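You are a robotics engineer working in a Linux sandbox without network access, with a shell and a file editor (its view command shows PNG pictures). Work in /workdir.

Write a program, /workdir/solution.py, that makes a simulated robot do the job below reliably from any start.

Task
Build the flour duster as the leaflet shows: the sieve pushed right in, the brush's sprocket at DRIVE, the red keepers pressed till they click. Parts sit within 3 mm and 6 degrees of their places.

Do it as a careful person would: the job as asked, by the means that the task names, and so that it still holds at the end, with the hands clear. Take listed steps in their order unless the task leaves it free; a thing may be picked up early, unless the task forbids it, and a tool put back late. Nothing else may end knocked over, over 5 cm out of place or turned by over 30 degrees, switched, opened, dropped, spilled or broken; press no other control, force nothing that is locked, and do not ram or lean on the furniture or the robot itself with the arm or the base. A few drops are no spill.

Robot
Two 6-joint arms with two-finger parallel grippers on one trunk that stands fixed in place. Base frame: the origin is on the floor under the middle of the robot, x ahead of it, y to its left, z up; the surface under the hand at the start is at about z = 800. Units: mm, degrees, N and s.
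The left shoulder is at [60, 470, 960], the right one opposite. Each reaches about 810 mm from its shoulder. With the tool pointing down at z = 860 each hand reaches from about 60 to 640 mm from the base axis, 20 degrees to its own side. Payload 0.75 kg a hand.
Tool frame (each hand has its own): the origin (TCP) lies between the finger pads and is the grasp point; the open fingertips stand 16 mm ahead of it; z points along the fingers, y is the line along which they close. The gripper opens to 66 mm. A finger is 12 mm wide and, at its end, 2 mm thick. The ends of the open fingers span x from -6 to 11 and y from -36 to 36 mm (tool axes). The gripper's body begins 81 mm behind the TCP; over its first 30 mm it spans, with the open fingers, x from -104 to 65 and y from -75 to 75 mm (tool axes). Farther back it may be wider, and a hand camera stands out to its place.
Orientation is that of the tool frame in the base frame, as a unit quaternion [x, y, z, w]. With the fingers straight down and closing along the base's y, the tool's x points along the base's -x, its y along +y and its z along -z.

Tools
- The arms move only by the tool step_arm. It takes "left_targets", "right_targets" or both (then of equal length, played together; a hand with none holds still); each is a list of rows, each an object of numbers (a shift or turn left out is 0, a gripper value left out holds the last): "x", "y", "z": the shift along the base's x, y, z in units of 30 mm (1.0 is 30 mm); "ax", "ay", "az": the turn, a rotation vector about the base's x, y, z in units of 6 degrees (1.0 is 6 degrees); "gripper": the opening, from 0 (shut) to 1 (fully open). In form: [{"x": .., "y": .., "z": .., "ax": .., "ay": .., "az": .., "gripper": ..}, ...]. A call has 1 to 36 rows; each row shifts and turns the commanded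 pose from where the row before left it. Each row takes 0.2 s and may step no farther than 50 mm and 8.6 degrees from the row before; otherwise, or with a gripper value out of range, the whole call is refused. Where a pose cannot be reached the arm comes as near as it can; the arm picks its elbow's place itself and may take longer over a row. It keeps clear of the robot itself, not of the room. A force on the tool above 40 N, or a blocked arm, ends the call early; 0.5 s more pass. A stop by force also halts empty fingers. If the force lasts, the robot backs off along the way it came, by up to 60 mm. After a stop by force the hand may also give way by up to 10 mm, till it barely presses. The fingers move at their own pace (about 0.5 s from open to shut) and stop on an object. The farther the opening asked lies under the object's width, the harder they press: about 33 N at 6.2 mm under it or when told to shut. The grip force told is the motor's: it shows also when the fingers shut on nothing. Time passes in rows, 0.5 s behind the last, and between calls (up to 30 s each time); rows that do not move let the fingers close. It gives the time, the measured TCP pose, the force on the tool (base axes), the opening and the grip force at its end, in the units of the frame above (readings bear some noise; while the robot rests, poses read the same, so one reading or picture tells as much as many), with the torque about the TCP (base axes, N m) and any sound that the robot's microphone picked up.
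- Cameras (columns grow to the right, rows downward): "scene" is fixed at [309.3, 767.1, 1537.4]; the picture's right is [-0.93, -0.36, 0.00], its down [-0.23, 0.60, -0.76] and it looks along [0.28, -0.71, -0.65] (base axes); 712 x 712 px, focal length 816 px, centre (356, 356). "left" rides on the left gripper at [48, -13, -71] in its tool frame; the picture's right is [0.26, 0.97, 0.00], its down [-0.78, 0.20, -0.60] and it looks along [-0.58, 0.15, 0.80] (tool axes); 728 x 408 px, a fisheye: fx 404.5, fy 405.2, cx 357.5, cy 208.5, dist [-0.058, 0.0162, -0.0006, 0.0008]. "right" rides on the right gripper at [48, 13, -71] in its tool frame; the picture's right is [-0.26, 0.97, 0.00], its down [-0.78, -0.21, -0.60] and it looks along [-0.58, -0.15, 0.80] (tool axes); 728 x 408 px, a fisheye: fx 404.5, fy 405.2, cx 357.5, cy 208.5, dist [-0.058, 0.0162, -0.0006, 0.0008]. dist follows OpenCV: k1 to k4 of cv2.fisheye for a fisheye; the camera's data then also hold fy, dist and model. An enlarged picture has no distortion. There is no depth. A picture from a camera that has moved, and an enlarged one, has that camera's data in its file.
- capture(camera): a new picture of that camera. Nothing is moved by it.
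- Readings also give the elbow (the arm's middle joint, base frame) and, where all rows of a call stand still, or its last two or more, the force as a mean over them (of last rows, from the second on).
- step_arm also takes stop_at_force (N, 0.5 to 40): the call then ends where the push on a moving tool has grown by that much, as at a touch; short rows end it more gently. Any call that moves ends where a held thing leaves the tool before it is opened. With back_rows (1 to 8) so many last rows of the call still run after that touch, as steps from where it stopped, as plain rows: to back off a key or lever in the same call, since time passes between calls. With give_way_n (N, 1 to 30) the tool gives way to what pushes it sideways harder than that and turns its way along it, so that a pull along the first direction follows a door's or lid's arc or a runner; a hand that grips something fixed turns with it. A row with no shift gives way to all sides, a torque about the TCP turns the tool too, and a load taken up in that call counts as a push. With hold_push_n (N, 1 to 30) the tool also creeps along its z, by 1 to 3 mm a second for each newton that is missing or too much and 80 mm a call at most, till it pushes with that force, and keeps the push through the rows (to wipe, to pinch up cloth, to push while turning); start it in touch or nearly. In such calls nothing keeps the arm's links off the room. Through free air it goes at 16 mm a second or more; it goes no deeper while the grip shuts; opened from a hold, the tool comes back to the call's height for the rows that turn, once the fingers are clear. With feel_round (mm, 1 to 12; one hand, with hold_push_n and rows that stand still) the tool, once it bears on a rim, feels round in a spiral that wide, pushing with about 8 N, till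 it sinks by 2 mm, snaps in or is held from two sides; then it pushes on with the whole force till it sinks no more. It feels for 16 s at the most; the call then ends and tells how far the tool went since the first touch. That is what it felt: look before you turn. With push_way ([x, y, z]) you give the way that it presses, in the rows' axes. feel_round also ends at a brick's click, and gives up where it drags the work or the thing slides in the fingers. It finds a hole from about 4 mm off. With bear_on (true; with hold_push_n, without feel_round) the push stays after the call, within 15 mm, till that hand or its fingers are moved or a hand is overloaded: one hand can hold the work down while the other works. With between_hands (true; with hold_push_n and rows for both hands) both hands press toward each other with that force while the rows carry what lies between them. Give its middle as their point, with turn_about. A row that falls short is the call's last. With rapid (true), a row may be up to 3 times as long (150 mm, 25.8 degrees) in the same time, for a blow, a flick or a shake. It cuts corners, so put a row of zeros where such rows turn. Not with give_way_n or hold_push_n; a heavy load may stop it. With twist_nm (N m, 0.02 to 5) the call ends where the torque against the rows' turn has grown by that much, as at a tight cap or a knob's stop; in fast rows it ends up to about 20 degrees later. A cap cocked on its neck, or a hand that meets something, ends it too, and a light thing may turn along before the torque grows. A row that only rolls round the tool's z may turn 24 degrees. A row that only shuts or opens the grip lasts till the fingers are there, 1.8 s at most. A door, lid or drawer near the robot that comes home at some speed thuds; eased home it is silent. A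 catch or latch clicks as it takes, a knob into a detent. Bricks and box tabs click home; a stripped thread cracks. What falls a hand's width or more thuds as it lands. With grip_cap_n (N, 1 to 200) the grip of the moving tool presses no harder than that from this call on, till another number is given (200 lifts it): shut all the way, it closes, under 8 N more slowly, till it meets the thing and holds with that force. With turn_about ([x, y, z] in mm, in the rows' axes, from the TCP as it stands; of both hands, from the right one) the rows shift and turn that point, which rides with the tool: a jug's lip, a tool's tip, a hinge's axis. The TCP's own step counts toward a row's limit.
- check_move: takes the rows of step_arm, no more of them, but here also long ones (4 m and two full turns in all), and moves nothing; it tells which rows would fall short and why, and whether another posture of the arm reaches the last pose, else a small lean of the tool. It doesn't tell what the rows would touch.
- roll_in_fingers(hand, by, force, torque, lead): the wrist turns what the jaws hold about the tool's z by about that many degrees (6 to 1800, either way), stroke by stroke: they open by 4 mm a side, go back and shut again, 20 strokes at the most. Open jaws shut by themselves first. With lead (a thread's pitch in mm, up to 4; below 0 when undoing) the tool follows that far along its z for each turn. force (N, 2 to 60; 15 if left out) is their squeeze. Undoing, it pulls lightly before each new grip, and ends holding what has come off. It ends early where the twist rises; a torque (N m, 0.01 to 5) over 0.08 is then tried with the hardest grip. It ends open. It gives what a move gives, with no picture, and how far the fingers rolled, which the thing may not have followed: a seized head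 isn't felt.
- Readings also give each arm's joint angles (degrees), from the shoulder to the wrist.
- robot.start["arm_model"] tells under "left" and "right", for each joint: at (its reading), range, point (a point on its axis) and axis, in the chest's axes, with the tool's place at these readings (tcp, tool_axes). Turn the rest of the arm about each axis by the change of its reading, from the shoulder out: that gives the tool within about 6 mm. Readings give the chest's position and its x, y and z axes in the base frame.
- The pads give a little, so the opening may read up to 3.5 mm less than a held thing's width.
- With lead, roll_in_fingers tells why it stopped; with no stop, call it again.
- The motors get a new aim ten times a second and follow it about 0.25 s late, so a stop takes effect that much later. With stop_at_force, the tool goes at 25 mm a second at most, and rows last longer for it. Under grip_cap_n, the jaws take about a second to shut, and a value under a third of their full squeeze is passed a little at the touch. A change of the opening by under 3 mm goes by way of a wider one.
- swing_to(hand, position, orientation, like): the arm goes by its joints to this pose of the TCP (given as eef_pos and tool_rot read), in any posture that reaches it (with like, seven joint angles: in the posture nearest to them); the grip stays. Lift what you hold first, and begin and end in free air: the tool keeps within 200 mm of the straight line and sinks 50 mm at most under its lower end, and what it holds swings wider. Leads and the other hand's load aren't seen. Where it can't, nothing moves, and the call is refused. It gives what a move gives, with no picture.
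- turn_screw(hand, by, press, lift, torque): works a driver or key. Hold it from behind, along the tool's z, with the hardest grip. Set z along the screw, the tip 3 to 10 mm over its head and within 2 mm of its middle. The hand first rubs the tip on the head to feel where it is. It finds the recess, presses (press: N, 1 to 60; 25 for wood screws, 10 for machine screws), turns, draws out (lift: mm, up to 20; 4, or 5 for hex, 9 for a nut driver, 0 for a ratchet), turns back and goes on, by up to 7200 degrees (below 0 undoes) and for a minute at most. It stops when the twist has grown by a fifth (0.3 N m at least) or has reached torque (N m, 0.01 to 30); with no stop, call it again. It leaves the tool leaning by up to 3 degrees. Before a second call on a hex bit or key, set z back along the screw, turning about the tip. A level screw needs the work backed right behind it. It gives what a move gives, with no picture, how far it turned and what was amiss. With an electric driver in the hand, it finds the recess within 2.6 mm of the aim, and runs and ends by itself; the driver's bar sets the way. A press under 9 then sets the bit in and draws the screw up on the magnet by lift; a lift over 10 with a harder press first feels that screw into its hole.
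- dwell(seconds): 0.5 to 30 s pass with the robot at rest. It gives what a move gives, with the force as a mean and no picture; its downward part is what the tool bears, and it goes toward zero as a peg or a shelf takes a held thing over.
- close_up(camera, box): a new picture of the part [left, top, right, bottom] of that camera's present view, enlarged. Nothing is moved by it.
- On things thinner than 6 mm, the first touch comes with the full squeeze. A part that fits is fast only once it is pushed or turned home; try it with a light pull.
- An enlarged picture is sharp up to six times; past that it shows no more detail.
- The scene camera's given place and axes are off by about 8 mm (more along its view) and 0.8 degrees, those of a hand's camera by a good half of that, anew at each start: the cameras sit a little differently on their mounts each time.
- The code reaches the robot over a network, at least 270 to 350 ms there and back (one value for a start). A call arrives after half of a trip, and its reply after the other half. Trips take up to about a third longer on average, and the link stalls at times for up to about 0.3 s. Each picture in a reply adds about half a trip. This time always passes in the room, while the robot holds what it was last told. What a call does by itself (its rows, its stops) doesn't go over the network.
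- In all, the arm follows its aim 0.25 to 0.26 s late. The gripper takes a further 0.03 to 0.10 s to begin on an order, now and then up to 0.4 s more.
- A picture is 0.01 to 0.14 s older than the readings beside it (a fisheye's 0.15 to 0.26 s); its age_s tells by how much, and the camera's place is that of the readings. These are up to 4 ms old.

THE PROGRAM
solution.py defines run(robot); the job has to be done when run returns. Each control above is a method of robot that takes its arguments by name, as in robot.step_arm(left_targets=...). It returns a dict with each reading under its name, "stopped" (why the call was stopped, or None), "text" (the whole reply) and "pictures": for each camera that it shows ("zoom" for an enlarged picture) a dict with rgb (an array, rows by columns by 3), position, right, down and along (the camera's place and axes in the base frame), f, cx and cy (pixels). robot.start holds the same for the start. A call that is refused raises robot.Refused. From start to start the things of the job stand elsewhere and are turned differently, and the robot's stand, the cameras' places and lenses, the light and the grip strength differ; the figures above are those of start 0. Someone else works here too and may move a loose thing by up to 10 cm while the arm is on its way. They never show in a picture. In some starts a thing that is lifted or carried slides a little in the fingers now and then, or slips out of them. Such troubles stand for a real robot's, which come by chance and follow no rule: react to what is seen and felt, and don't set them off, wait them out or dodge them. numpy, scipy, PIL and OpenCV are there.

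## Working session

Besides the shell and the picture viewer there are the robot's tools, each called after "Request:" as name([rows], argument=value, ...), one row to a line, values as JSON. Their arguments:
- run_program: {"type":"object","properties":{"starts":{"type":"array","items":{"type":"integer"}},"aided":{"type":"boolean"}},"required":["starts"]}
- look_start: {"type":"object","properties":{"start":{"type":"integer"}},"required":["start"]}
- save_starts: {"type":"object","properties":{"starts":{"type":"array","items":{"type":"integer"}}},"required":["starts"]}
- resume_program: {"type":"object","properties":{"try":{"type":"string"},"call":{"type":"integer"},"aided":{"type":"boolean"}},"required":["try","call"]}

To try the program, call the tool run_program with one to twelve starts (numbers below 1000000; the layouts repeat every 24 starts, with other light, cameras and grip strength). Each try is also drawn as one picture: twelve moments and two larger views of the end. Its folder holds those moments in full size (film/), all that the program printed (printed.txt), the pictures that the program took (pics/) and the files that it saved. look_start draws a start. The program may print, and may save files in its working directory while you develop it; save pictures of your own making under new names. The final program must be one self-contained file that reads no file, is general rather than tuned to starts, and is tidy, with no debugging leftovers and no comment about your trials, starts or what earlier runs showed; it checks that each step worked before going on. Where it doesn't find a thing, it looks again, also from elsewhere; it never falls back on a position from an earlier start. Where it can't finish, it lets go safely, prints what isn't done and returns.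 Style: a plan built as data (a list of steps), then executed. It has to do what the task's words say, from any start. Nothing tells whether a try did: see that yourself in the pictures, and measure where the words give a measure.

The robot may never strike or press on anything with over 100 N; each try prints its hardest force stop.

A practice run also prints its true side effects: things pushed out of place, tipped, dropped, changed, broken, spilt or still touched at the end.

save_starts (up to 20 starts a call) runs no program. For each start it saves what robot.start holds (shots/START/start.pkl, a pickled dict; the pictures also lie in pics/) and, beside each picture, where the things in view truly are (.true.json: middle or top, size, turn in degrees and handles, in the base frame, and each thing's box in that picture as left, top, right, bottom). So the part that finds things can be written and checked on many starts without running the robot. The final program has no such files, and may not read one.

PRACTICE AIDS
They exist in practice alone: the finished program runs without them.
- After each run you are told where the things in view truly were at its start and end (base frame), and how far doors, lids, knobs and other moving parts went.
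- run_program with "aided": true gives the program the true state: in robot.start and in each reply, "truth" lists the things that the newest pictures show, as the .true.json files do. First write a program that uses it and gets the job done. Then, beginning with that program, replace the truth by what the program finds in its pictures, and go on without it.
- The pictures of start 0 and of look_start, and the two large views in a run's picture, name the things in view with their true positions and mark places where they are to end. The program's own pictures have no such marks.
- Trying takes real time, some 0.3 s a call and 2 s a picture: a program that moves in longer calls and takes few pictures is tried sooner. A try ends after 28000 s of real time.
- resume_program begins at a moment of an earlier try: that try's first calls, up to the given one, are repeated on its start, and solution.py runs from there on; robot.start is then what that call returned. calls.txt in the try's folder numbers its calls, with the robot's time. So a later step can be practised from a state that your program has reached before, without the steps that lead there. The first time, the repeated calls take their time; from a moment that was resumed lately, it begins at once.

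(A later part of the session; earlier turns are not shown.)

```bash
cd /workdir; sed -n 1,370p src/f_skills.py
```

```text
from e_world import *
# ---------------------------------------------------------------- handling the parts

# seat: the part's pose in the trough. out: the way back out of it, in the trough's axes. The part is measured at
# hover, lined up at ready, has entered after the places of inside and is pushed on to home: these are offsets from
# the seat; what is laid in is not pushed. slack: how well it must be lined up. spare: how much the fingers
# open to let go. watched: from how many sides the other hand's camera looks on; with none, the hand's own does.
Fitting = collections.namedtuple('Fitting', 'part seat out hover ready inside home slack spare watched')
Sighting = collections.namedtuple('Sighting', 'pose ray')
Move = collections.namedtuple('Move', 'arm grip goal')

WORK = (385.0, 50.0, -146.0)
BEFORE = 38
OUTLINE = Solid([box(-120, 120, -60, 60, 0, 88)], step=10)
FOREGROUND = Solid([box(-90, 90, -165, 0, 0, 88)], step=10)


def fused(sightings):
    """The pose that agrees best with sightings from several sides, each trusted little along its ray."""
    base = sightings[0].pose
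    weights = [np.eye(3) - 0.97 * np.outer(ray, ray) for _, ray in sightings]
    place = np.linalg.solve(sum(weights), sum(weight @ T[:3, 3] for weight, (T, _) in zip(weights, sightings)))
    return pose(rot(np.mean([rotvec(T @ inverse(base)) for T, _ in sightings], 0)) @ base[:3, :3], place)


class Builder(World):
    def __init__(self, robot, fittings):
        super().__init__(robot)
        self.fittings, self.work, self.reserved = fittings, flat(*WORK[:2], TABLE, WORK[2]), []
        self.trough_doubted, self.waiting = False, []

    # ---- choosing grips and places

    def holder(self, thing):
        return next((arm for arm in self.arms if arm.load is thing), None)

    def assembly(self, fitting):
        """The trough and all that is in it by the time of a fitting, in the trough's frame."""
        earlier = itertools.takewhile(lambda other: other is not fitting, self.fittings)
        return [(TROUGH.solid, np.eye(4))] + [(other.part.solid, other.seat) for other in earlier]

    def enters(self, fitting, twin, grip, margin=0.5):
        """Whether the hand has room to put a part in with this grip, and to let go."""
        end = shift(z=max(fitting.home[2], 0)) @ fitting.seat @ twin @ grip.pose
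        return clearance(hand_at(end, grip.width + 2.5), self.assembly(fitting), 0.5) >= margin

    def has_room(self, thing, T, grip, margin):
        """Whether the open hand has room round a thing that lies at T."""
        hand, itself = hand_at(T @ grip.pose, grip.opening), [] if self.holder(thing) else [(thing.part.solid, T)]
        palm = [(SLIM_PALM, T @ grip.pose @ shift(z=z)) for z in (0, -BEFORE)]
        return (corners_of(hand)[:, 2].min() > TABLE + 0.5
                and clearance(hand, itself + [(BOARD, S) for S in self.boards], 0.5) >= 0.5
                and clearance(palm, self.fence) >= max(2 * margin, 1)
                and clearance(hand, [other.solid for other in self.loose(thing)], margin) >= margin)

    def moves(self, thing, goals, costs, margin, grips=None):
        """Moves that take a thing to one of these poses, the easiest first."""
        holder, ranked, grips = self.holder(thing), [], grips or thing.part.grips
        if holder:
            grips = [Grip(inverse(holder.hold), holder.width + 1.5, min(holder.width + 10, WIDE), 0)]
        poses = np.array([grip.pose for grip in grips])
        for arm in [holder] if holder else self.arms:
            taking = np.zeros(1) if holder else arm.strain(thing.pose @ poses) + [thing.cost(grip) for grip in grips]
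            usable = (index for index in np.argsort(taking) if taking[index] < np.inf
                      and (holder or self.has_room(thing, thing.pose, grips[index], margin)))
            for index in itertools.islice(usable, 60):
                total = taking[index] + arm.strain(goals @ poses[index]) + costs
                ranked += [(total[row], Move(arm, grips[index], row))
                           for row in np.argsort(total)[:200] if total[row] < np.inf]
        return [move for _, move in sorted(ranked, key=first)]

    def askew(self, thing):
        """Grips that meet a small part at an angle; it turns between the pads."""
        turned = []
        for angle, grip in itertools.product((-36, -24, -12, 12, 24, 36), thing.part.grips * (thing.part in SMALL)):
            pads, R = apply(grip.pose, PAD), rot(thing.pose[2, :3] * angle)
            turned.append(Grip(pose(R, pads - R @ pads) @ grip.pose, grip.width, grip.opening + abs(angle) / 4,
                               grip.cost + (angle / 18) ** 2))
        return turned

    def within_reach(self, thing):
        return bool(self.moves(thing, thing.pose[None], np.zeros(1), 5))

    def move_in(self, thing, fitting):
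        """A move that fits the thing straight away, if there is one. Its goal is the twin to be used."""
        twins = thing.part.twins
        seats = np.array([shift(z=8) @ self.trough.pose @ shift(*fitting.ready) @ fitting.seat @ twin for twin in twins])
        return next((move._replace(goal=twins[move.goal]) for move in self.moves(thing, seats, np.zeros(len(seats)), 2)
                     if self.enters(fitting, twins[move.goal], move.grip)), None)

    def onward(self, part, places, fitting):
        """How much trouble it will be to fit a part from each of these poses."""
        trouble = np.full(len(places), np.inf)
        upright = np.array([grip.pose for grip in part.grips if grip.pose[2, 2] < -0.6 and grip.cost < 5][::3])
        final = [(grip, twin) for grip in part.grips if grip.pose[2, 2] < -0.6 for twin in part.twins]
        for arm in self.arms:
            strains = arm.strain(np.array([self.work @ fitting.seat @ twin @ grip.pose for grip, twin in final]))
            ranked = sorted(zip(strains + [grip.cost for grip, _ in final], final), key=first)
            good = list(itertools.islice(((cost, grip.pose) for cost, (grip, twin) in ranked
                                          if cost < np.inf and self.enters(fitting, twin, grip)), 5))
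            if good:
                far = np.linalg.norm(places[:, :2, 3] - arm.shoulder[:2], axis=1) / 100
                direct = (arm.strain(places[:, None] @ np.array([T for _, T in good])) + [cost for cost, _ in good]).min(1)
                trouble = np.min([trouble, direct, 16 + far + arm.strain(places[:, None] @ upright).min(1), 45 + 3 * far], 0)
        return trouble

    def barred_to(self, thing):
        """Where a thing is not to lie. The room before the trough's front is kept for the sieve, till that is in."""
        kept = any(other.part is SIEVE and other.seat is None and other is not thing for other in self.things)
        return [entry for entry in self.reserved if kept or entry[0] is not FOREGROUND]

    def move_aside(self, thing, fitting):
        """A move that sets the thing down out of the way, where it is easier to fit from, if there is one.
        With no fitting it is set down just as it is held."""
        part, solid, holder = thing.part, thing.part.solid, self.holder(thing)
        rests = part.rests if thing.pose[2, 2] < 0.6 else part.rests[:1]
        rotations = turns(rests, 15) if fitting else turns([thing.pose[:3, :3]], 30)
        lying = np.array([pose(R, (*-(R @ solid.middle)[:2], -(solid.corners @ R[2]).min())) for R in rotations])
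        spots = np.array([shift(x, y, TABLE) for x in range(265, 640, 35) for y in range(-420, 520, 35)])
        places = (spots[:, None] @ lying).reshape(-1, 4, 4)
        filling = np.array(list(itertools.product(*(np.linspace(low, high, int((high - low) / 25) + 2)
                                                    for low, high in zip(solid.low, solid.high)))))
        covered = filling @ places[:, :3, :3].swapaxes(1, 2) + places[:, None, :3, 3]
        taken = self.obstacles(thing) + self.barred_to(thing) + self.fence
        free = np.minimum(self.free_at(covered, taken), self.inset(covered)).min(1)
        places, covered, free = places[free > 18], covered[free > 18], free[free > 18]
        costs = np.linalg.norm(places[:, :3, 3] - thing.pose[:3, 3], axis=1) / 150 + np.maximum(30 - free, 0) / 2
        costs += np.maximum(90 - self.free_at(covered, self.fence).min(1), 0) / 12
        costs += 3 * (np.abs(places[:, 2, 1]) > 0.9)
        for earlier in thing.rested:
            alike = np.abs(places[:, :3, :3] - earlier[:3, :3]).max((1, 2)) < 0.5
            costs += 8 * alike * (np.linalg.norm(places[:, :3, 3] - earlier[:3, 3], axis=1) < 60)
        if fitting:
            costs += self.onward(part, places, fitting)
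        if holder:
            raised = np.minimum(sunk(places @ inverse(holder.hold)), 8)
            places[:, 2, 3], costs = places[:, 2, 3] + raised, costs + 3 * raised
        for margin, grips in ((5, None), (5, self.askew(thing)), (0.5, part.grips + self.askew(thing))):
            for move in self.moves(thing, places, costs, margin, grips):
                if self.has_room(thing, places[move.goal], move.grip, 8):
                    return move._replace(goal=places[move.goal])
        return self.move_aside(thing, None) if fitting and holder else None

    def blockers(self, thing):
        """The hand at the grip that the fewest things keep it from, and those things."""
        others, ranked = [other for other in self.loose(thing) if other.seat is None], []
        for arm, grip, _ in self.moves(thing, thing.pose[None], np.zeros(1), -np.inf, thing.part.grips + self.askew(thing)):
            hand = hand_at(thing.pose @ grip.pose, grip.opening)
            near = [other for other in others if clearance(hand, [other.solid], 6) < 6]
            if near and not any(other in self.waiting for other in near):
                ranked.append((len(near) + len(ranked) / 50, hand, near))
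        if not ranked:
            raise Setback('no hand can take the %s' % thing.name)
        return min(ranked, key=first)[1:]

    # ---- taking and setting down

    def take(self, thing, arm, grip):
        """Has a last look at a thing from just before the fingers, and grips it."""
        self.travel(arm, thing.pose @ grip.pose @ shift(z=-BEFORE), grip.opening)
        part = thing.part
        picture = self.picture(arm, around(thing.middle, part.solid.radius + 10), thing)
        T, edges = free_fit(part.solid, picture, thing.pose, (2.5, 3, 4, 4) if part in SMALL else (3, 3, 1.5, 1.5), 3)
        moved, _ = gap(part.tidy(T) @ grip.pose, thing.pose @ grip.pose)
        if rating(part, picture, T, edges) < 1.1 and edges < 0.45 or moved > 9:
            raise Setback('the %s is not where it was' % thing.name)
        self.put(thing, part.tidy(T))
        self.close_on(thing, arm, grip)

    def close_on(self, thing, arm, grip):
        """Goes in with the open fingers, unless they land on something, and shuts them."""
        target = thing.pose @ grip.pose
        before = target @ shift(z=-20)
        for _ in range(3):
            if grip.opening - grip.width < 8:
                arm.home_in(before, target[:3, 2], target[:3, :3], (3, 0.7, 6))
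            else:
                arm.go(before)
                arm.reach(before, 2)
            arm.go(target, pace=7, pressing=True)
            _, aside, short = arm.miss(target) @ target[:3, :3]
            if short < 9 and abs(aside) < (grip.opening - grip.width) / 2 + 2:
                break
        else:
            thing.misses[grip.width] += 1
            arm.go(before @ shift(z=-15))
            raise Setback('the fingers do not get round the %s' % thing.name)
        arm.push = np.zeros(6)
        arm.reach(target @ shift(z=0.5), 1.3, 2)
        miss = inverse(arm.tcp) @ target
        miss[1, 3] = 0
        arm.jaws(0)
        axes = np.vstack([grip.pose[:3, :3], -grip.pose[:3, :3]])
        square = axes[axes[:, 1].argmax()] if thing.part in SMALL else Y
        if not -4.5 < arm.width - grip.width < 2.5 + angle_between(square, Y) / 2.5:
            thing.misses[grip.width] += 1
            self.release(arm, grip.opening)
            raise Setback('the fingers missed the %s' % thing.name)
        turned = pose(rot(np.degrees(np.cross(square, Y)) * (arm.width < grip.width + 0.5)))
        arm.hold = miss @ shift(*PAD) @ turned @ shift(*-PAD) @ inverse(grip.pose)
        arm.load, arm.gripped, arm.setbacks = thing, arm.width, 0

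    def lift(self, arm):
        """Raises what is held; a sieve that lies under the trough's front wall is first drawn out."""
        solid, T = arm.load.part.solid, arm.tcp @ arm.hold
        if arm.load.part is SIEVE and clearance([(solid, shift(z=z) @ T) for z in (5, 10, 16, 22)], [self.trough.solid]) < 0:
            within = apply(inverse(self.trough.pose) @ T, solid.corners)[:, 1].max() + 40
            arm.go(shift(*self.front * np.clip(within, 0, 80)) @ arm.tcp, pace=6)
        arm.go(shift(z=22) @ arm.tcp)

    def release(self, arm, opening, back=35):
        """Opens the fingers and draws them back."""
        if arm.load:
            self.put(arm.load, arm.tcp @ arm.hold)
        arm.load = None
        arm.jaws(opening)
        arm.go(arm.tcp @ shift(z=-back))

    def measure_hold(self, arm, picture=None, doubt=(1.5, 0.6, 1.5, 1.5, 4, 1.5)):
        """Measures how the thing lies in the fingers: it may have slid, or swung round the line between the pads.
        Gives whether it could be made out."""
        thing, pads = arm.load, arm.tcp @ shift(*PAD)
        if arm.emptied:
            raise Setback('the %s has slipped out of the fingers' % thing.name)
        thing.pose = arm.tcp @ arm.hold
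        picture = picture or self.picture(arm, around(thing.middle, thing.part.solid.radius + 15), thing)
        T, edges = close_fit(thing.part.solid, picture, thing.pose, doubt, pads)
        for angles in ((-15, 0, 15), (-60, -45, -30, 30, 45, 60)):
            other, match = best_of(fit(thing.part.solid, picture, pads @ turn(Y, angle) @ inverse(pads) @ thing.pose,
                                       np.maximum(doubt, (5, 1, 5, 3, 7, 3)), pads, 48) for angle in angles)
            if match > edges + 0.05 + 0.002 * gap(T, other)[1]:
                T, edges = other, match
            if edges > 0.38:
                break
        if edges > 0.25:
            thing.pose = thing.part.tidy(T)
            arm.hold = inverse(arm.tcp) @ thing.pose
        return edges > 0.25

    def set_down(self, arm, place):
        thing = arm.load
        self.travel(arm, shift(z=18) @ place @ inverse(arm.hold))
        if arm.setbacks < 4:
            self.measure_hold(arm)
        target = place @ inverse(arm.hold)
        if sunk(target) > 4 or arm.strain(shift(z=sunk(target)) @ target) == np.inf:
            raise Setback('the %s has shifted in the fingers' % thing.name)
        target = shift(z=sunk(target)) @ target
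        arm.reach(shift(z=10) @ target, 3)
        arm.go(shift(z=-0.5) @ target, pace=4, pressing=True)
        if arm.miss(target)[2] < -2.5:
            arm.go(shift(z=arm.miss(target)[2]) @ arm.tcp, pace=4, pressing=True)
        arm.relax()
        thing.rested.append(place)
        self.release(arm, arm.width + 12)

    def put_aside(self, thing, fitting):
        move = self.move_aside(thing, fitting)
        if move is None and not self.holder(thing):
            self.free_up(thing)
            self.examine(thing)
            move = self.move_aside(thing, fitting)
        if move and not move.arm.load:
            self.take(thing, move.arm, move.grip)
            self.lift(move.arm)
            if gap(move.arm.hold, inverse(move.grip.pose))[1] > 8:
                thing.pose = move.arm.tcp @ move.arm.hold
                move = self.move_aside(thing, fitting)
        if move is None:
            raise Setback('there is no way to put the %s aside' % thing.name)
        self.set_down(move.arm, move.goal)

    def fitting_of(self, thing):
        return next(fitting for fitting in self.fittings if fitting.part is thing.part)

    def free_up(self, thing):
        """Clears away what keeps the hands from a thing."""
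        hand, blockers = self.blockers(thing)
        reserved, waiting = self.reserved, self.waiting
        self.reserved, self.waiting = reserved + hand, waiting + [thing]
        try:
            for other in sorted(blockers, key=lambda other: other is not self.trough):
                self.examine(other)
                if other is self.trough:
                    self.slide_trough(self.haul_path(self.stands_clear_of(hand + [thing.solid])))
                else:
                    self.put_aside(other, self.fitting_of(other))
        finally:
            self.reserved, self.waiting = reserved, waiting

    # ---- bringing the trough within reach

    def haul_path(self, goals):
        """Trough poses from where it stands to one of these (x, y, heading), clear of the boards and of most parts."""
        start = np.array([*self.trough.pose[:2, 3], heading(self.trough.pose[:, 0])])
        fitted = [thing for thing in self.things if thing.seat is not None]
        obstacles = [(apply(T, solid.skin[::len(solid.skin) // 70 + 1])[:, :2], solid is BOARD)
                     for solid, T in self.obstacles(self.trough, *fitted)]
        chance, best = np.random.default_rng(0), (np.inf,)
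        for trial in range(500):
            goal = np.array(goals[trial % len(goals)], float)
            goal[2] = start[2] + wrap(goal[2] - start[2])
            via = start + (goal - start) * np.r_[[chance.uniform(0.3, 1)] * 2, chance.uniform(0, 1)]
            via += chance.normal(size=3) * (15, 30, 25) * chance.uniform(0, 1) * min(norm(goal - start) / 150, 1)
            legs = [(a, b, norm((b - a) * (1, 1, 2.2))) for a, b in ((start, via), (via, goal))]
            path = np.vstack([np.linspace(a, b, int(length / 12) + 2)[1:] for a, b, length in legs])
            c, s = np.cos(np.radians(path[:, 2:])), np.sin(np.radians(path[:, 2:]))
            reach = 120 * np.abs(c[:, 0]) + 60 * np.abs(s[:, 0])
            cost = sum(length for _, _, length in legs) / 100 + norm(goal[:2] - goals[0][:2]) / 12
            cost += np.maximum(reach - 10 - self.inset(path), 0).max() + np.maximum(self.inset(path) + reach - 540, 0).mean()
            for points, board in obstacles:
                dx, dy = points[:, 0] - path[:, :1], points[:, 1] - path[:, 1:2]
                apart = np.maximum(np.abs(dx * c + dy * s) - 120, np.abs(dy * c - dx * s) - 60).min(1)
                cost += (np.maximum(16 - apart, 0) ** 2).sum() / 100 if board else 2.0 * (apart.min() < 14)
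            best = min(best, (cost, trial, path))
        return [flat(x, y, TABLE, yaw) for x, y, yaw in best[2]]

    def stroke(self, path):
        """The grip that takes the trough farthest along a path, as a move whose goal is that much of the path."""
        poses, ranked = np.array([self.trough.pose] + path), []
        for arm in self.arms:
            strains = arm.strain(poses[:, None] @ np.array([grip.pose for grip in TROUGH.grips]))
            for grip, strain in zip(TROUGH.grips, strains.T):
                steps = int(np.cumprod(strain < np.inf).sum()) - 1
                steps = min(steps, 7 if grip.cost > 2 else 14 if grip.cost else steps)
                if steps > 0:
                    ranked.append((strain[0] + strain[:steps + 1].mean() + 2 * self.trough.cost(grip) - 0.7 * steps,
                                   Move(arm, grip, path[:steps])))
        for _, move in sorted(ranked, key=first):
            if self.has_room(self.trough, self.trough.pose, move.grip, 1):
                return move
        raise Setback('no hand can take the trough')

    def slide_trough(self, path):
        """Slides the trough along a path as far as one grip takes it."""
        arm, grip, stretch = self.stroke(path)
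        self.take(self.trough, arm, grip)
        try:
            arm.follow([T @ grip.pose for T in stretch], pressing=True)
            for _ in range(2):
                if max(gap(arm.tcp, stretch[-1] @ grip.pose)) > 4:
                    arm.go(stretch[-1] @ grip.pose, pressing=True)
            arm.relax()
        finally:
            self.release(arm, grip.opening)
        self.examine(self.trough)

    def stands_clear_of(self, solids):
        """The nearest stands (x, y, heading) for the trough that keep it well away from these solids."""
        here, ranked = self.trough.pose, []
        others = [thing.solid for thing in self.loose(self.trough) if thing.seat is None] + [(BOARD, T) for T in self.boards]
        for dx, dy in itertools.product(range(-160, 161, 20), repeat=2):
            there = shift(dx, dy) @ here
            if clearance([(OUTLINE, there)], solids, 20) >= 20 and self.inset(apply(there, OUTLINE.corners)).min() > 0:
                crowded = sum(clearance([(OUTLINE, there)], [other], 12) < 12 for other in others)
                ranked.append((np.hypot(dx, dy) + dx / 2 + 150 * crowded, np.r_[there[:2, 3], heading(here[:, 0])]))
        if not ranked:
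            raise Setback('the trough cannot make way')
        return [stand for _, stand in sorted(ranked, key=first)[:3]]

    def in_way(self, thing):
        """Whether a part lies in the trough's way, or would be shut off from the hands by it."""
        if clearance([thing.solid], self.barred_to(thing), 12) < 12:
            return True
        if thing.part not in SMALL:
            return False
        now = self.trough.pose
        self.put(self.trough, self.work)
        shut_off = not self.within_reach(thing)
        self.put(self.trough, now)
```

```bash
cd /workdir; sed -n 370,710p src/f_skills.py
```

```text
        self.put(self.trough, now)
        return shut_off and self.within_reach(thing)

    def take_stock(self):
        """Finds what has been lost from sight, and after a setback the trough anew."""
        if self.trough_doubted:
            self.examine(self.trough)
            self.trough_doubted = False
        self.survey(self.things)

    def bring_trough(self):
        """Slides the trough to where both hands reach it, after clearing its way and the room before its front."""
        self.take_stock()
        middle = np.array(WORK) + X * max(128 - self.inset(np.array(WORK)), 0)
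        goals = [middle + (dx, dy, 0) for dx in (0, -10, 15) for dy in (0, -30, -15, 15, 30)]
        for _ in range(16):
            path = self.haul_path(goals)
            self.work, goals = path[-1], [np.r_[path[-1][:2, 3], WORK[2]]]
            self.reserved = [(OUTLINE, T) for T in path[::-2]] + [(FOREGROUND, self.work)]
            held = [arm.load for arm in self.arms if arm.load]
            in_way = [thing for thing in self.loose(self.trough) if thing.seat is None and self.in_way(thing)]
            if held or in_way:
                thing = (held or sorted(in_way, key=lambda thing: thing.pose[0, 3]))[0]
                if not held:
                    self.examine(thing)
                if held or self.in_way(thing):
                    self.put_aside(thing, self.fitting_of(thing))
            elif self.trough.near(self.work, 14, 7):
                self.work = self.trough.pose
                return
            else:
                self.slide_trough(path)
        raise Setback('the trough does not come')

    def keep_trough(self):
        """Brings the trough back if it has got away from its stand."""
        self.take_stock()
        if not self.trough.near(self.work, 35, 12):
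            self.bring_trough()

    # ---- fitting

    def view_of_trough(self, camera, thing, fitting, shoves=(0,)):
        """A picture of a thing at the trough, in which the trough is measured and then counts as hiding it.
        shoves: how far the trough may have been pushed back."""
        mouth = self.trough.pose @ shift(fitting.seat[0, 3], 0, 70)
        points = np.vstack([around(mouth[:3, 3], thing.part.solid.radius + 30), corners_of([thing.solid])])
        picture = self.picture(camera, points, thing, self.trough)
        hiders = picture.hiders
        picture.hiders = hiders + [thing.solid]
        T, edges = best_of(close_fit(TROUGH.solid, picture, levelled(self.trough.pose) @ shift(y=shove),
                                     (2.5, 2.5, 1, 0.25, 0.25, 1.5 if shove else 0.7), mouth) for shove in shoves)
        if edges < 0.25:
            raise Setback('the trough is not where it was')
        self.put(self.trough, T)
        picture.hiders = hiders + [self.trough.solid]
        return picture

    def tool_at(self, arm, fitting, twin, offset):
        return self.trough.pose @ shift(*offset) @ fitting.seat @ twin @ inverse(arm.hold)

    def watch(self, arms, thing, distance, rays=()):
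        """Takes a hand's camera to where it sees most of a thing at the trough, from another side than these rays."""
        mouth = apply(self.trough.pose, (0, 0, 60))
        place = thing.middle if thing.part.solid.radius < 50 else (thing.middle + mouth) / 2
        ranked = []
        for rank, (arm, T) in enumerate(itertools.islice(self.viewpoints(self.trough, arms, place, distance, 75), 40)):
            eye, hiders = apply(T @ arm.fix, arm.lens.camera[:3, 3]), hand_at(T, WIDE)[:2]
            hiders += self.other(arm).solids()[:3] if self.other(arm).load else []
            cost = rank / 8 + sum(12 * max(unit(place - eye) @ self.trough.pose[:3, :3] @ ray, 0) ** 4 for ray in rays)
            for weight, (solid, S), others in ((14, thing.solid, [self.trough.solid]), (5, self.trough.solid, [])):
                points = apply(S, solid.points[solid.edges_seen(apply(inverse(S), eye), 100)])
                seen = arm.lens.shows(arm.lens.project(apply(inverse(T @ arm.fix), points)), 10)
                for hider, H in hiders + others:
                    seen &= ~hider.hides(apply(inverse(H), points), apply(inverse(H), eye), 1)
                cost -= weight * seen.mean()
            ranked.append((cost, arm, T))
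        for _, arm, T in sorted(ranked, key=first):
            if self.gets_past(arm, T):
                self.travel(arm, T, WIDE)
                return arm
        raise Setback('no hand finds a place to look from')

    def sighting(self, thing, camera):
        """The thing's pose and the direction in which it is seen, in the trough's frame."""
        return Sighting(inverse(self.trough.pose) @ thing.pose, unit(thing.middle - camera.eye) @ self.trough.pose[:3, :3])

    def line_up(self, arm, fitting, twin):
        """Holds a part before its place and measures both in the same pictures. Gives the camera."""
        thing, camera = arm.load, arm
        doubt = (2.5, 2.5, 2.5, 1.5, 4, 1.5) if fitting.watched else (1.5, 0.6, 1.5, 1.5, 4, 1.5)
        for _ in range(3):
            hover, sightings = self.tool_at(arm, fitting, twin, fitting.hover), []
            self.travel(arm, hover)
            thing.pose = arm.tcp @ arm.hold
            for _ in range(max(fitting.watched, 1)):
                if fitting.watched:
                    camera = self.watch([self.other(arm)], thing, 290, [ray for _, ray in sightings])
                if not self.measure_hold(arm, self.view_of_trough(camera, thing, fitting), doubt):
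                    raise Setback('the %s cannot be made out in the fingers' % thing.name)
                sightings.append(self.sighting(thing, camera))
            arm.hold = inverse(arm.tcp) @ thing.part.tidy(self.trough.pose @ fused(sightings))
            if (not self.enters(fitting, twin, Grip(inverse(arm.hold), arm.width + 1.3, 0, 0), -1.5 * bool(fitting.watched))
                    or arm.strain(self.tool_at(arm, fitting, twin, fitting.ready)) == np.inf):
                raise Setback('the %s has shifted in the fingers' % thing.name)
            if max(gap(hover, self.tool_at(arm, fitting, twin, fitting.hover))) < 14:
                return camera
        raise Setback('the %s does not lie still in the fingers' % thing.name)

    def enter(self, arm, fitting, twin, camera):
        """Puts the part's tip into its place; if it bears on the rim, it feels its way in."""
        thing, way = arm.load, -self.trough.pose[:3, :3] @ fitting.out
        ready = self.tool_at(arm, fitting, twin, fitting.ready)

        def lag():
            return arm.miss(self.tool_at(arm, fitting, twin, fitting.inside[-1])) @ way

        arm.home_in(ready, way, self.trough.pose[:3, :3], fitting.slack)
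        try:
            start = shift(*way * (arm.miss(ready) @ way)) @ arm.tcp
            path = [shift(*self.trough.pose[:3, :3] @ np.subtract(at, fitting.ready)) @ start for at in fitting.inside]
            arm.go(*path, pace=5, pressing=True)
            if thing.part is SIEVE:
                thing.pose = arm.tcp @ arm.hold
                self.view_of_trough(camera, thing, fitting, (0, 8, 16, 24, 32))
            elif 5 < lag() < 10:
                arm.go(path[-1], pace=5, pressing=True)
            if lag() > 6 and thing.part in SMALL:
                arm.feel_in(way)
            if lag() > 6:
                raise Setback('the %s does not go in' % thing.name)
        except Setback:
            arm.relax()
            arm.go(shift(*way * (arm.miss(ready) @ way - 15)) @ arm.tcp, pace=6)
            raise

    def press_home(self, arm, fitting, twin):
        """Pushes on, harder each time, till the part is home or clicks, and lets go."""
        thing, way = arm.load, -self.trough.pose[:3, :3] @ fitting.out
        home, seated = (self.tool_at(arm, fitting, twin, at) for at in (fitting.home, (0, 0, 0)))
        home = shift(*way * (arm.miss(home) @ way)) @ arm.tcp
        with contextlib.suppress(Setback):
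            for _ in range(5 if thing.part is KEEPER else 3):
                arm.go(home, pace=5, pressing=True)
                if self.clicked() if thing.part is KEEPER else min(arm.miss(seated) @ way, arm.miss(home) @ way) < 1.8:
                    break
            arm.relax(keep=thing.part is KEEPER)
        self.leave(arm, fitting, twin)
        if thing.part is KEEPER:
            thing.latched, self.link.heard = self.clicked(), []

    def lay_in(self, arm, fitting, twin):
        """Lines a part up over its place, takes it straight down as far as is safe, and lets it sink in."""
        ready, axes = self.tool_at(arm, fitting, twin, fitting.ready), self.trough.pose[:3, :3]
        for _ in range(3):
            if arm.home_in(ready, -Z, axes, fitting.slack):
                for at in fitting.inside:
                    arm.go(shift(z=min(arm.miss(self.tool_at(arm, fitting, twin, at))[2], 0)) @ arm.tcp, pace=4)
                if not fitting.inside or (np.abs(arm.miss(ready) @ axes)[:2] < 1.4).all():
                    return self.leave(arm, fitting, twin)
                arm.go(shift(z=22) @ arm.tcp)
        raise Setback('the %s cannot be held steady over its place' % arm.load.name)

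    def leave(self, arm, fitting, twin):
        """Lets go of a part that is in."""
        if arm.emptied:
            raise Setback('the %s has slipped out of the fingers' % arm.load.name)
        arm.load.seat = fitting.seat @ twin
        self.release(arm, arm.width + fitting.spare, 50)
        self.put(self.trough, self.trough.pose)

    def clicked(self):
        return self.link.heard[-1:] in (['snap'], ['click'])

    def listen(self):
        """After a pop no keeper counts as clicked in any more."""
        for thing in self.things:
            thing.latched &= 'pop' not in self.link.heard
        self.link.heard = []

    def inspect(self, thing, fitting, camera):
        """Measures a fitted part. Gives a sighting, if it is there."""
        picture = self.view_of_trough(camera, thing, fitting, (0, 8, 16) if thing.part is SIEVE else (0,))
        solid, seated = thing.solid
        about = pose(self.trough.pose[:3, :3], thing.middle)
        doubt = (1.5, 4, 0.8, 0.7, 0.5, 0.7) if thing.part is SIEVE else (1.5, 1.5, 4, 3.5, 1.5, 1.5)
        T, edges = best_of(close_fit(solid, picture, shift(*about[:3, :3] @ fitting.out * short) @ seated, doubt, about)
                           for short in (0, 4, 9, 16))
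        thing.pose = thing.part.tidy(T)
        return [self.sighting(thing, camera)] if edges > 0.28 else []

    def insert(self, fitting):
        """Takes a part, if need be by way of the table, and puts it in. Gives the camera that sees it there."""
        spare = [thing for thing in self.things if thing.part is fitting.part and thing.seat is None]
        thing = max(spare, key=lambda thing: (bool(self.holder(thing)), self.within_reach(thing), thing.pose[1, 3]))
        self.listen()
        for _ in range(5):
            self.keep_trough()
            holder = self.holder(thing)
            if not holder:
                self.examine(thing)
            move = None if holder and holder.setbacks > 1 else self.move_in(thing, fitting)
            if move:
                arm, grip, twin = move
                if not holder:
                    self.take(thing, arm, grip)
                    self.lift(arm)
                camera = self.line_up(arm, fitting, twin)
                if thing.part in LAID:
                    self.lay_in(arm, fitting, twin)
                else:
                    self.enter(arm, fitting, twin, camera)
                    self.press_home(arm, fitting, twin)
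                return camera
            self.put_aside(thing, fitting)
        raise Setback('the %s cannot be brought into a good grip' % thing.name)

    def press_again(self, thing, fitting):
        """Grips a fitted part anew and presses it home; a keeper is eased out first, so that it clicks again."""
        twin = inverse(fitting.seat) @ thing.seat
        for arm, grip, _ in self.moves(thing, np.array([self.trough.pose @ thing.seat]), np.zeros(1), 0.5):
            if self.enters(fitting, twin, grip):
                self.listen()
                self.take(thing, arm, grip)
                if thing.part is KEEPER:
                    arm.go(shift(z=5) @ arm.tcp, pace=5)
                self.press_home(arm, fitting, twin)
                return
        raise Setback('no hand can press the %s home' % thing.name)

    def centre_brush(self, thing, fitting):
        """Takes the brush by its sprocket and slides it along till its shoulders are between the bearings."""
        moves = self.moves(thing, np.array([self.trough.pose @ thing.seat]), np.zeros(1), 3, SPROCKET_GRIPS)
        if not moves:
            raise Setback('no hand reaches the sprocket')
        arm, grip, _ = moves[0]
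        seen = inverse(self.trough.pose) @ thing.pose
        self.travel(arm, thing.pose @ grip.pose @ shift(z=-BEFORE), grip.opening)
        self.view_of_trough(arm, thing, fitting)
        thing.pose = self.trough.pose @ seen
        self.close_on(thing, arm, grip)
        along = self.trough.pose[:3, 0] * -np.sign(seen[0, 3])
        goal = shift(*along * abs(seen[0, 3])) @ arm.tcp
        for _ in range(4):
            if arm.miss(goal) @ along > 0.7:
                arm.go(goal, pace=2, pressing=True)
        self.leave(arm, fitting._replace(spare=12), np.eye(4))

    def occupant(self, fitting):
        fitted = (thing for thing in self.things if thing.seat is not None)
        return next((thing for thing in fitted if gap(thing.seat, fitting.seat)[0] < 1), None)

    def fit(self, fitting):
        """Puts a part in, unless it is there already, and makes sure that it sits."""
        self.keep_trough()
        camera = None if self.occupant(fitting) else self.insert(fitting)
        thing = self.occupant(fitting)
        for _ in range(3):
            short, aside = self.verdict(thing, fitting, camera)
            self.listen()
            if short < 1.8 and aside < 2.5 and (thing.latched or thing.part is not KEEPER):
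                thing.pose = self.trough.pose @ thing.seat
                return
            if thing.part is BRUSH and short < 15 and aside < 12:
                self.centre_brush(thing, fitting)
            elif aside < (7 if thing.part is SIEVE else 2.5) and thing.part not in LAID:
                self.press_again(thing, fitting)
            else:
                thing.seat = None
                break
            camera = None
        if thing.part is not BRUSH:
            thing.seat = None
        raise Setback('the %s does not sit in its place' % thing.name)

    def verdict(self, thing, fitting, camera):
        """A fitted part's misfit; a bad one is borne out by a look from another side."""
        sightings, rays, short, aside = [], [], 0, np.inf
        while len(sightings) <= max(fitting.watched, 1) and len(rays) < 4 and (short > 1.8 or aside > 2.5):
            camera = camera or self.watch(self.arms, thing, 150 + 1.2 * thing.part.solid.radius, rays)
            sightings += self.inspect(thing, fitting, camera)
            rays, camera = rays + [self.sighting(thing, camera).ray], None
            if len(sightings) >= max(fitting.watched, 1):
                short, aside = self.misfit(thing, fitting, fused(sightings))
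        return short, aside

    def secure(self, keepers, lid):
        """If a keeper has popped out since it clicked: the lid off, the keepers in again, the lid on."""
        self.listen()
        self.take_stock()
        if not all(self.occupant(fitting) and self.occupant(fitting).latched for fitting in keepers):
            cover = next(thing for thing in self.things if thing.part is lid.part)
            if cover.seat is not None or self.holder(cover) or gap(cover.pose, self.trough.pose @ lid.seat)[0] < 40:
                cover.seat = None
                if not self.holder(cover):
                    self.examine(cover)
                self.put_aside(cover, lid)
            for fitting in keepers:
                self.fit(fitting)
        self.fit(lid)
        if not all(self.occupant(fitting).latched for fitting in keepers):
            raise Setback('a keeper has popped out')

    def misfit(self, thing, fitting, T):
        """How far a part at T in the trough stands short of its seat, and how far it is off otherwise."""
        solid, thing.pose = thing.part.solid, self.trough.pose @ T
        miss = apply(T, solid.middle) - apply(thing.seat, solid.middle)
        askew = angle_between(T[:3, 0], thing.seat[:3, 0]) if thing.part.round else gap(T, thing.seat)[1]
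        return miss @ fitting.out, max(norm(np.cross(miss, fitting.out)), askew / 1.6)

    def lose(self, arm):
        """Notes that a hand is empty. A part that has fallen right over its place is looked for there first."""
        thing, fell = arm.load, inverse(self.trough.pose) @ arm.tcp @ arm.hold
        due = next((fitting for fitting in self.fittings if not self.occupant(fitting)), self.fittings[-1])
        thing.pose, arm.load = None, None
        for seat in [due.seat @ twin for twin in thing.part.twins if due.part is thing.part]:
            if norm((fell - seat)[:2, 3]) < 0.3 * thing.part.solid.radius and angle_between(fell[:3, 0], seat[:3, 0]) < 20:
                thing.seat, thing.pose = seat, self.trough.pose @ seat

    def recover(self):
        """After a setback: notes what is still in the fingers."""
        self.trough_doubted = True
        for arm in self.arms:
            with contextlib.suppress(Setback):
                arm.send([{'x': 0.0}])
                if arm.load and arm.emptied:
                    self.lose(arm)
                elif arm.load:
                    arm.load.pose, arm.setbacks = arm.tcp @ arm.hold, arm.setbacks + 1

    def give_up(self):
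        """Sets down what the hands hold and takes them away."""
        for _ in range(3):
            try:
                for arm in self.arms:
                    if arm.load:
                        self.put_aside(arm.load, None)
                return self.stand_clear()
            except TROUBLES:
                self.recover()
```

```bash
cd /workdir; cat src/d_arm.py; python dev/build.py
```

```text
from c_vision import *
# ---------------------------------------------------------------- cameras and arms

UPPER, FORE, WRIST = np.array([59.55, 0, 300]), 300.0, 199.7
LOWEST, HIGHEST = np.array([-150, -95, 33, -110, 14, -168]), np.array([150, 66, 160, 110, 121, 168])
PLAY = np.array([0.14, 0.7, 0.36, 0.13, 0.17, 0.13])
SIDESTEP = np.array([0.5, 0, 0, -0.6, 0, 0.6])
HAND_CORNERS = np.vstack([FINGERS[0].corners + (0, 8, 0), FINGERS[1].corners - (0, 8, 0), PALM.corners])


class Setback(Exception):
    """Something went otherwise than planned."""


TROUBLES = (Setback, ArithmeticError, LookupError, TypeError, ValueError)


class Link:
    """The robot's controls. It notes the sounds of keepers that click in or pop out."""

    def __init__(self, robot):
        self.robot, self.start, self.heard = robot, robot.start, []

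    def call(self, control, **arguments):
        try:
            reply = getattr(self.robot, control)(**arguments)
        except self.robot.Refused as refusal:
            raise Setback('%s was refused: %s' % (control, refusal)) from None
        self.heard += re.findall('snap|click|pop', str(reply.get('heard', '')))
        return reply


def aimed(azimuth, tilt, roll=0.0):
    """The rotation of a tool that points down, tilted towards an azimuth."""
    return rot(Z * azimuth) @ rot(Y * (180 - tilt)) @ rot(Z * roll)


def sunk(T):
    """How far a hand at T must rise to stand clear of the table."""
    return np.maximum(TABLE + 0.6 - (T[..., 2, :3] @ HAND_CORNERS.T).min(-1) - T[..., 2, 3], 0)


def camera_pose(data):
    axes = np.array([data['right'], data['down'], data['along']]).T
    return pose(Rotation.from_matrix(axes).as_matrix(), data['position'])


class Camera:
    """A camera on its carrier. fix is how far it sits from where it is said to be."""

    def __init__(self, link, name):
        self.link, self.name, self.fix = link, name, np.eye(4)
        data = link.start['pictures'][name]
        self.lens = Picture(data, inverse(self.reading) @ camera_pose(data))

    @property
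    def eye(self):
        return apply(self.carrier @ self.fix, self.lens.camera[:3, 3])

    def develop(self, data):
        return Picture(data, self.carrier @ self.fix @ inverse(self.reading) @ camera_pose(data))

    def whole(self):
        return self.develop(self.link.call('capture', camera=self.name)['pictures'][self.name])

    def zoom(self, points):
        """A picture that shows these points as large as it can."""
        size = self.lens.size
        pixels = np.clip(self.lens.project(apply(inverse(self.carrier @ self.fix), points)), 0, size)
        half = np.minimum(max(np.ptp(pixels, axis=0).max() / 2, 60), size / 2)
        if half[0] > 260:
            return self.whole()
        middle = np.clip((pixels.min(0) + pixels.max(0)) / 2, half, size - half)
        frame = [int(v) for v in (*(middle - half), *(middle + half))]
        return self.develop(self.link.call('close_up', camera=self.name, box=frame)['pictures']['zoom'])


class SceneCamera(Camera):
    def __init__(self, link):
        self.carrier = self.reading = camera_pose(link.start['pictures']['scene'])
        self.joints = None
        super().__init__(link, 'scene')


class Arm(Camera):
    """An arm with its hand and camera. offsets is how far its joints stand from their readings,
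    play how far their aims lead them against friction, and push how much farther to press."""

    def __init__(self, link, name, sign):
        self.name, self.sign = name, sign
        self.shoulder = np.array(link.start['chest position']) + (60, 470 * sign, 0)
        self.offsets, self.play, self.push = np.zeros((3, 6))
        self.home = pose(aimed(0, 0), (150, 260 * sign, 1060))
        self.load, self.hold, self.gripped, self.setbacks = None, None, 0.0, 0
        self.read(link.start)
        super().__init__(link, name)

    def read(self, reply):
        self.reading = pose(Rotation.from_quat(reply[self.name + '_tool_rot']).as_matrix(), reply[self.name + '_eef_pos'])
        self.joints = self.backward(self.reading, 0)
        self.width = reply[self.name + '_width']
        self.reply = reply

    @property
    def tcp(self):
        return self.forward(self.joints + self.offsets)

    carrier = tcp

    @property
    def emptied(self):
        return self.width < min(1.5, self.gripped / 2)

    def solids(self, T=None, opening=None):
        """The hand and what it holds, with the tool at T."""
        T = self.tcp if T is None else T
        load = [(self.load.part.solid, T @ self.hold)] if self.load else []
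        return hand_at(T, self.width if opening is None else opening) + load

    def bulk(self, T, opening=None):
        """The hand, what it holds and the forearm, with the tool at T."""
        q = self.backward(T)
        forearm = pose(rot(Z * q[0]) @ rot(Y * (q[1] + q[2])), apply(T, -Z * WRIST))
        return self.solids(T, opening) + [(FOREARM, forearm)]

    def forward(self, q):
        upper = rot(Z * q[0]) @ rot(Y * q[1])
        fore = upper @ rot(Y * q[2])
        R = fore @ rot(Z * q[3]) @ rot(Y * q[4]) @ rot(Z * q[5])
        return pose(R, self.shoulder + upper @ UPPER + fore[:, 2] * FORE + R[:, 2] * WRIST)

    def backward(self, T, least_bend=21):
        """The joint angles for poses; one that is out of reach is drawn in till the elbow is a little bent."""
        x, y, z = T[..., :3, 0], T[..., :3, 1], T[..., :3, 2]
        wrist = T[..., :3, 3] - z * WRIST - self.shoulder
        upper, crook, height = norm(UPPER), np.arctan2(UPPER[0], UPPER[2]), wrist[..., 2]
        farthest = upper ** 2 + FORE ** 2 + 2 * upper * FORE * np.cos(np.radians(least_bend))
        out = np.minimum(np.hypot(wrist[..., 0], wrist[..., 1]), np.sqrt(np.maximum(farthest - height ** 2, 1)))
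        bend = np.arccos(np.clip((out ** 2 + height ** 2 - upper ** 2 - FORE ** 2) / (2 * upper * FORE), -1, 1))
        swing = np.arctan2(wrist[..., 1], wrist[..., 0])
        pitch = np.arctan2(out, height) - np.arctan2(FORE * np.sin(bend), upper + FORE * np.cos(bend)) + bend
        c, s, cp, sp = np.cos(swing), np.sin(swing), np.cos(pitch), np.sin(pitch)

        def in_forearm(v):
            ahead = v[..., 0] * c + v[..., 1] * s
            return ahead * cp - v[..., 2] * sp, v[..., 1] * c - v[..., 0] * s, ahead * sp + v[..., 2] * cp

        zx, zy, zz = in_forearm(z)
        hand = [np.arctan2(zy, zx), np.arccos(np.clip(zz, -1, 1)), np.arctan2(in_forearm(y)[2], -in_forearm(x)[2])]
        return np.degrees(np.stack([swing, pitch - bend - crook, bend + crook, *hand], -1))

    def strain(self, T):
        """How awkward tool poses are; infinite beyond a joint's range or with the hand in the table."""
        q = self.backward(T, 0) - self.offsets
        tilt = np.degrees(np.arccos(np.clip(-T[..., 2, 2], -1, 1)))
        cost = sum((np.maximum(beyond, 0) / scale) ** 2 for beyond, scale in (
            (75 - q[..., 2], 22), (46 - q[..., 2], 5), (q[..., 2] - 135, 15), (np.abs(q[..., 3]), 60),
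            (np.abs(q[..., 4] - 68) - 38, 10), (np.abs(q[..., 5]), 130), (tilt, 45)))
        return np.where(((q > LOWEST) & (q < HIGHEST)).all(-1) & (sunk(T) < 0.1), cost, np.inf)

    def send(self, rows, **options):
        for start in range(0, len(rows), 36):
            self.read(self.link.call('step_arm', **{self.name + '_targets': rows[start:start + 36]}, **options))
            trouble = self.reply['stopped'] or next((self.reply[key] for key in self.reply if 'out of reach' in key), None)
            if trouble:
                self.play, self.push = np.zeros((2, 6))
                raise Setback('the %s arm did not get there: %s' % (self.name, trouble))

    def follow(self, path, opening=None, pressing=False, learning=None, play=0.0):
        """Goes through tool poses, a row each, with the aim led ahead of each moving joint by its play.
        While it is pressing, what each move falls short by is added to the push; else the next move makes
        up for a share of it, which is learning if that is given. A stretched arm goes slowly."""
        course = np.vstack([self.joints, self.backward(np.array(path)) - self.offsets])
        aim, rows = self.forward(self.joints + self.play + self.push), []
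        self.push = self.push * pressing
        for before, target in zip(course, course[1:]):
            play = np.clip(play + 8 * (target - before), -PLAY, PLAY)
            last, aim = aim, self.forward(target + play + self.push)
            step = np.r_[(aim[:3, 3] - last[:3, 3]) / 30, rotvec(aim @ inverse(last)) / 6]
            haste = np.abs(target - before)[:3].max() * 7 / np.clip(min(before[2], target[2]) - 18, 8, 82)
            count = int(max(norm(step[:3]) / 1.6, norm(step[3:]) / 1.4, haste)) + 1
            rows += [dict(zip(('x', 'y', 'z', 'ax', 'ay', 'az'), map(float, step / count))) for _ in range(count)]
        if opening is not None and abs(opening - self.width) > 3:
            rows[0]['gripper'] = opening / WIDE
        self.send(rows + [{'x': 0.0}])
        lead = play + course[-1] - self.joints
        self.play = np.clip(lead, -PLAY, PLAY)
        if pressing:
            self.push += lead - self.play
        else:
            driven = (course[-1] - course[-3:][0]) * np.sign(play) > 0.4
            self.play += (learning or 0.7 * driven) * (play - self.play)

    def go(self, *poses, pace=12.0, **options):
        """Goes straight from pose to pose, pace millimetres a row."""
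        self.follow(straight([self.tcp, *poses], pace), **options)

    def miss(self, T):
        """What the fingertips have yet to go to reach T."""
        return apply(T, TIP) - apply(self.tcp, TIP)

    def reach(self, T, near, tries=3):
        """Corrects till the fingertips are near T or bear on something; along the fingers twice as much will do."""
        for _ in range(tries):
            bearing = -T[:3, 2] @ self.reply[self.name + '_contact_force'] > 16 and self.miss(T) @ T[:3, 2] > 0
            if not bearing and (norm(self.miss(T) @ T[:3, :3] * (1, 1, 0.5)) > near or gap(self.tcp, T)[1] > 1.5):
                self.go(T)

    def home_in(self, T, way, axes, slack):
        """Comes in to T again and again from one side, so that friction acts alike and the miss is taken out,
        till that is within slack along these axes. Gives whether it got there."""
        side = self.forward(self.backward(shift(*-9 * way) @ T) + SIDESTEP)
        for count in range(14):
            path = straight([self.tcp, side], 12) + [side, blend(side, T, 0.5), T]
            self.follow(path, learning=0.25 + 0.6 / (1 + count))
            if (np.abs(self.miss(T) @ axes) < np.array(slack) * (1 + 0.06 * count)).all():
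                return True
        return False

    def feel_in(self, way):
        """Feels round with what is held till it sinks in."""
        self.relax()
        with contextlib.suppress(Setback):
            self.send([{'x': 0.0}] * 2, hold_push_n=8, feel_round=4, push_way=list(map(float, way)))
        self.play = np.zeros(6)

    def relax(self, keep=False):
        """Takes back what the aim leads by, or all of it but the play."""
        self.follow([self.tcp], play=self.play * keep)

    def jaws(self, opening):
        self.send([{'gripper': min(opening / WIDE, 1.0)}])


def straight(poses, pace):
    path = []
    for A, B in zip(poses, poses[1:]):
        distance, angle = gap(A, B)
        count = int(max(distance, 5 * angle) / pace) + 1
        path += [blend(A, B, (k + 1) / count) for k in range(count)]
    return path
2066 lines; longest 125
```

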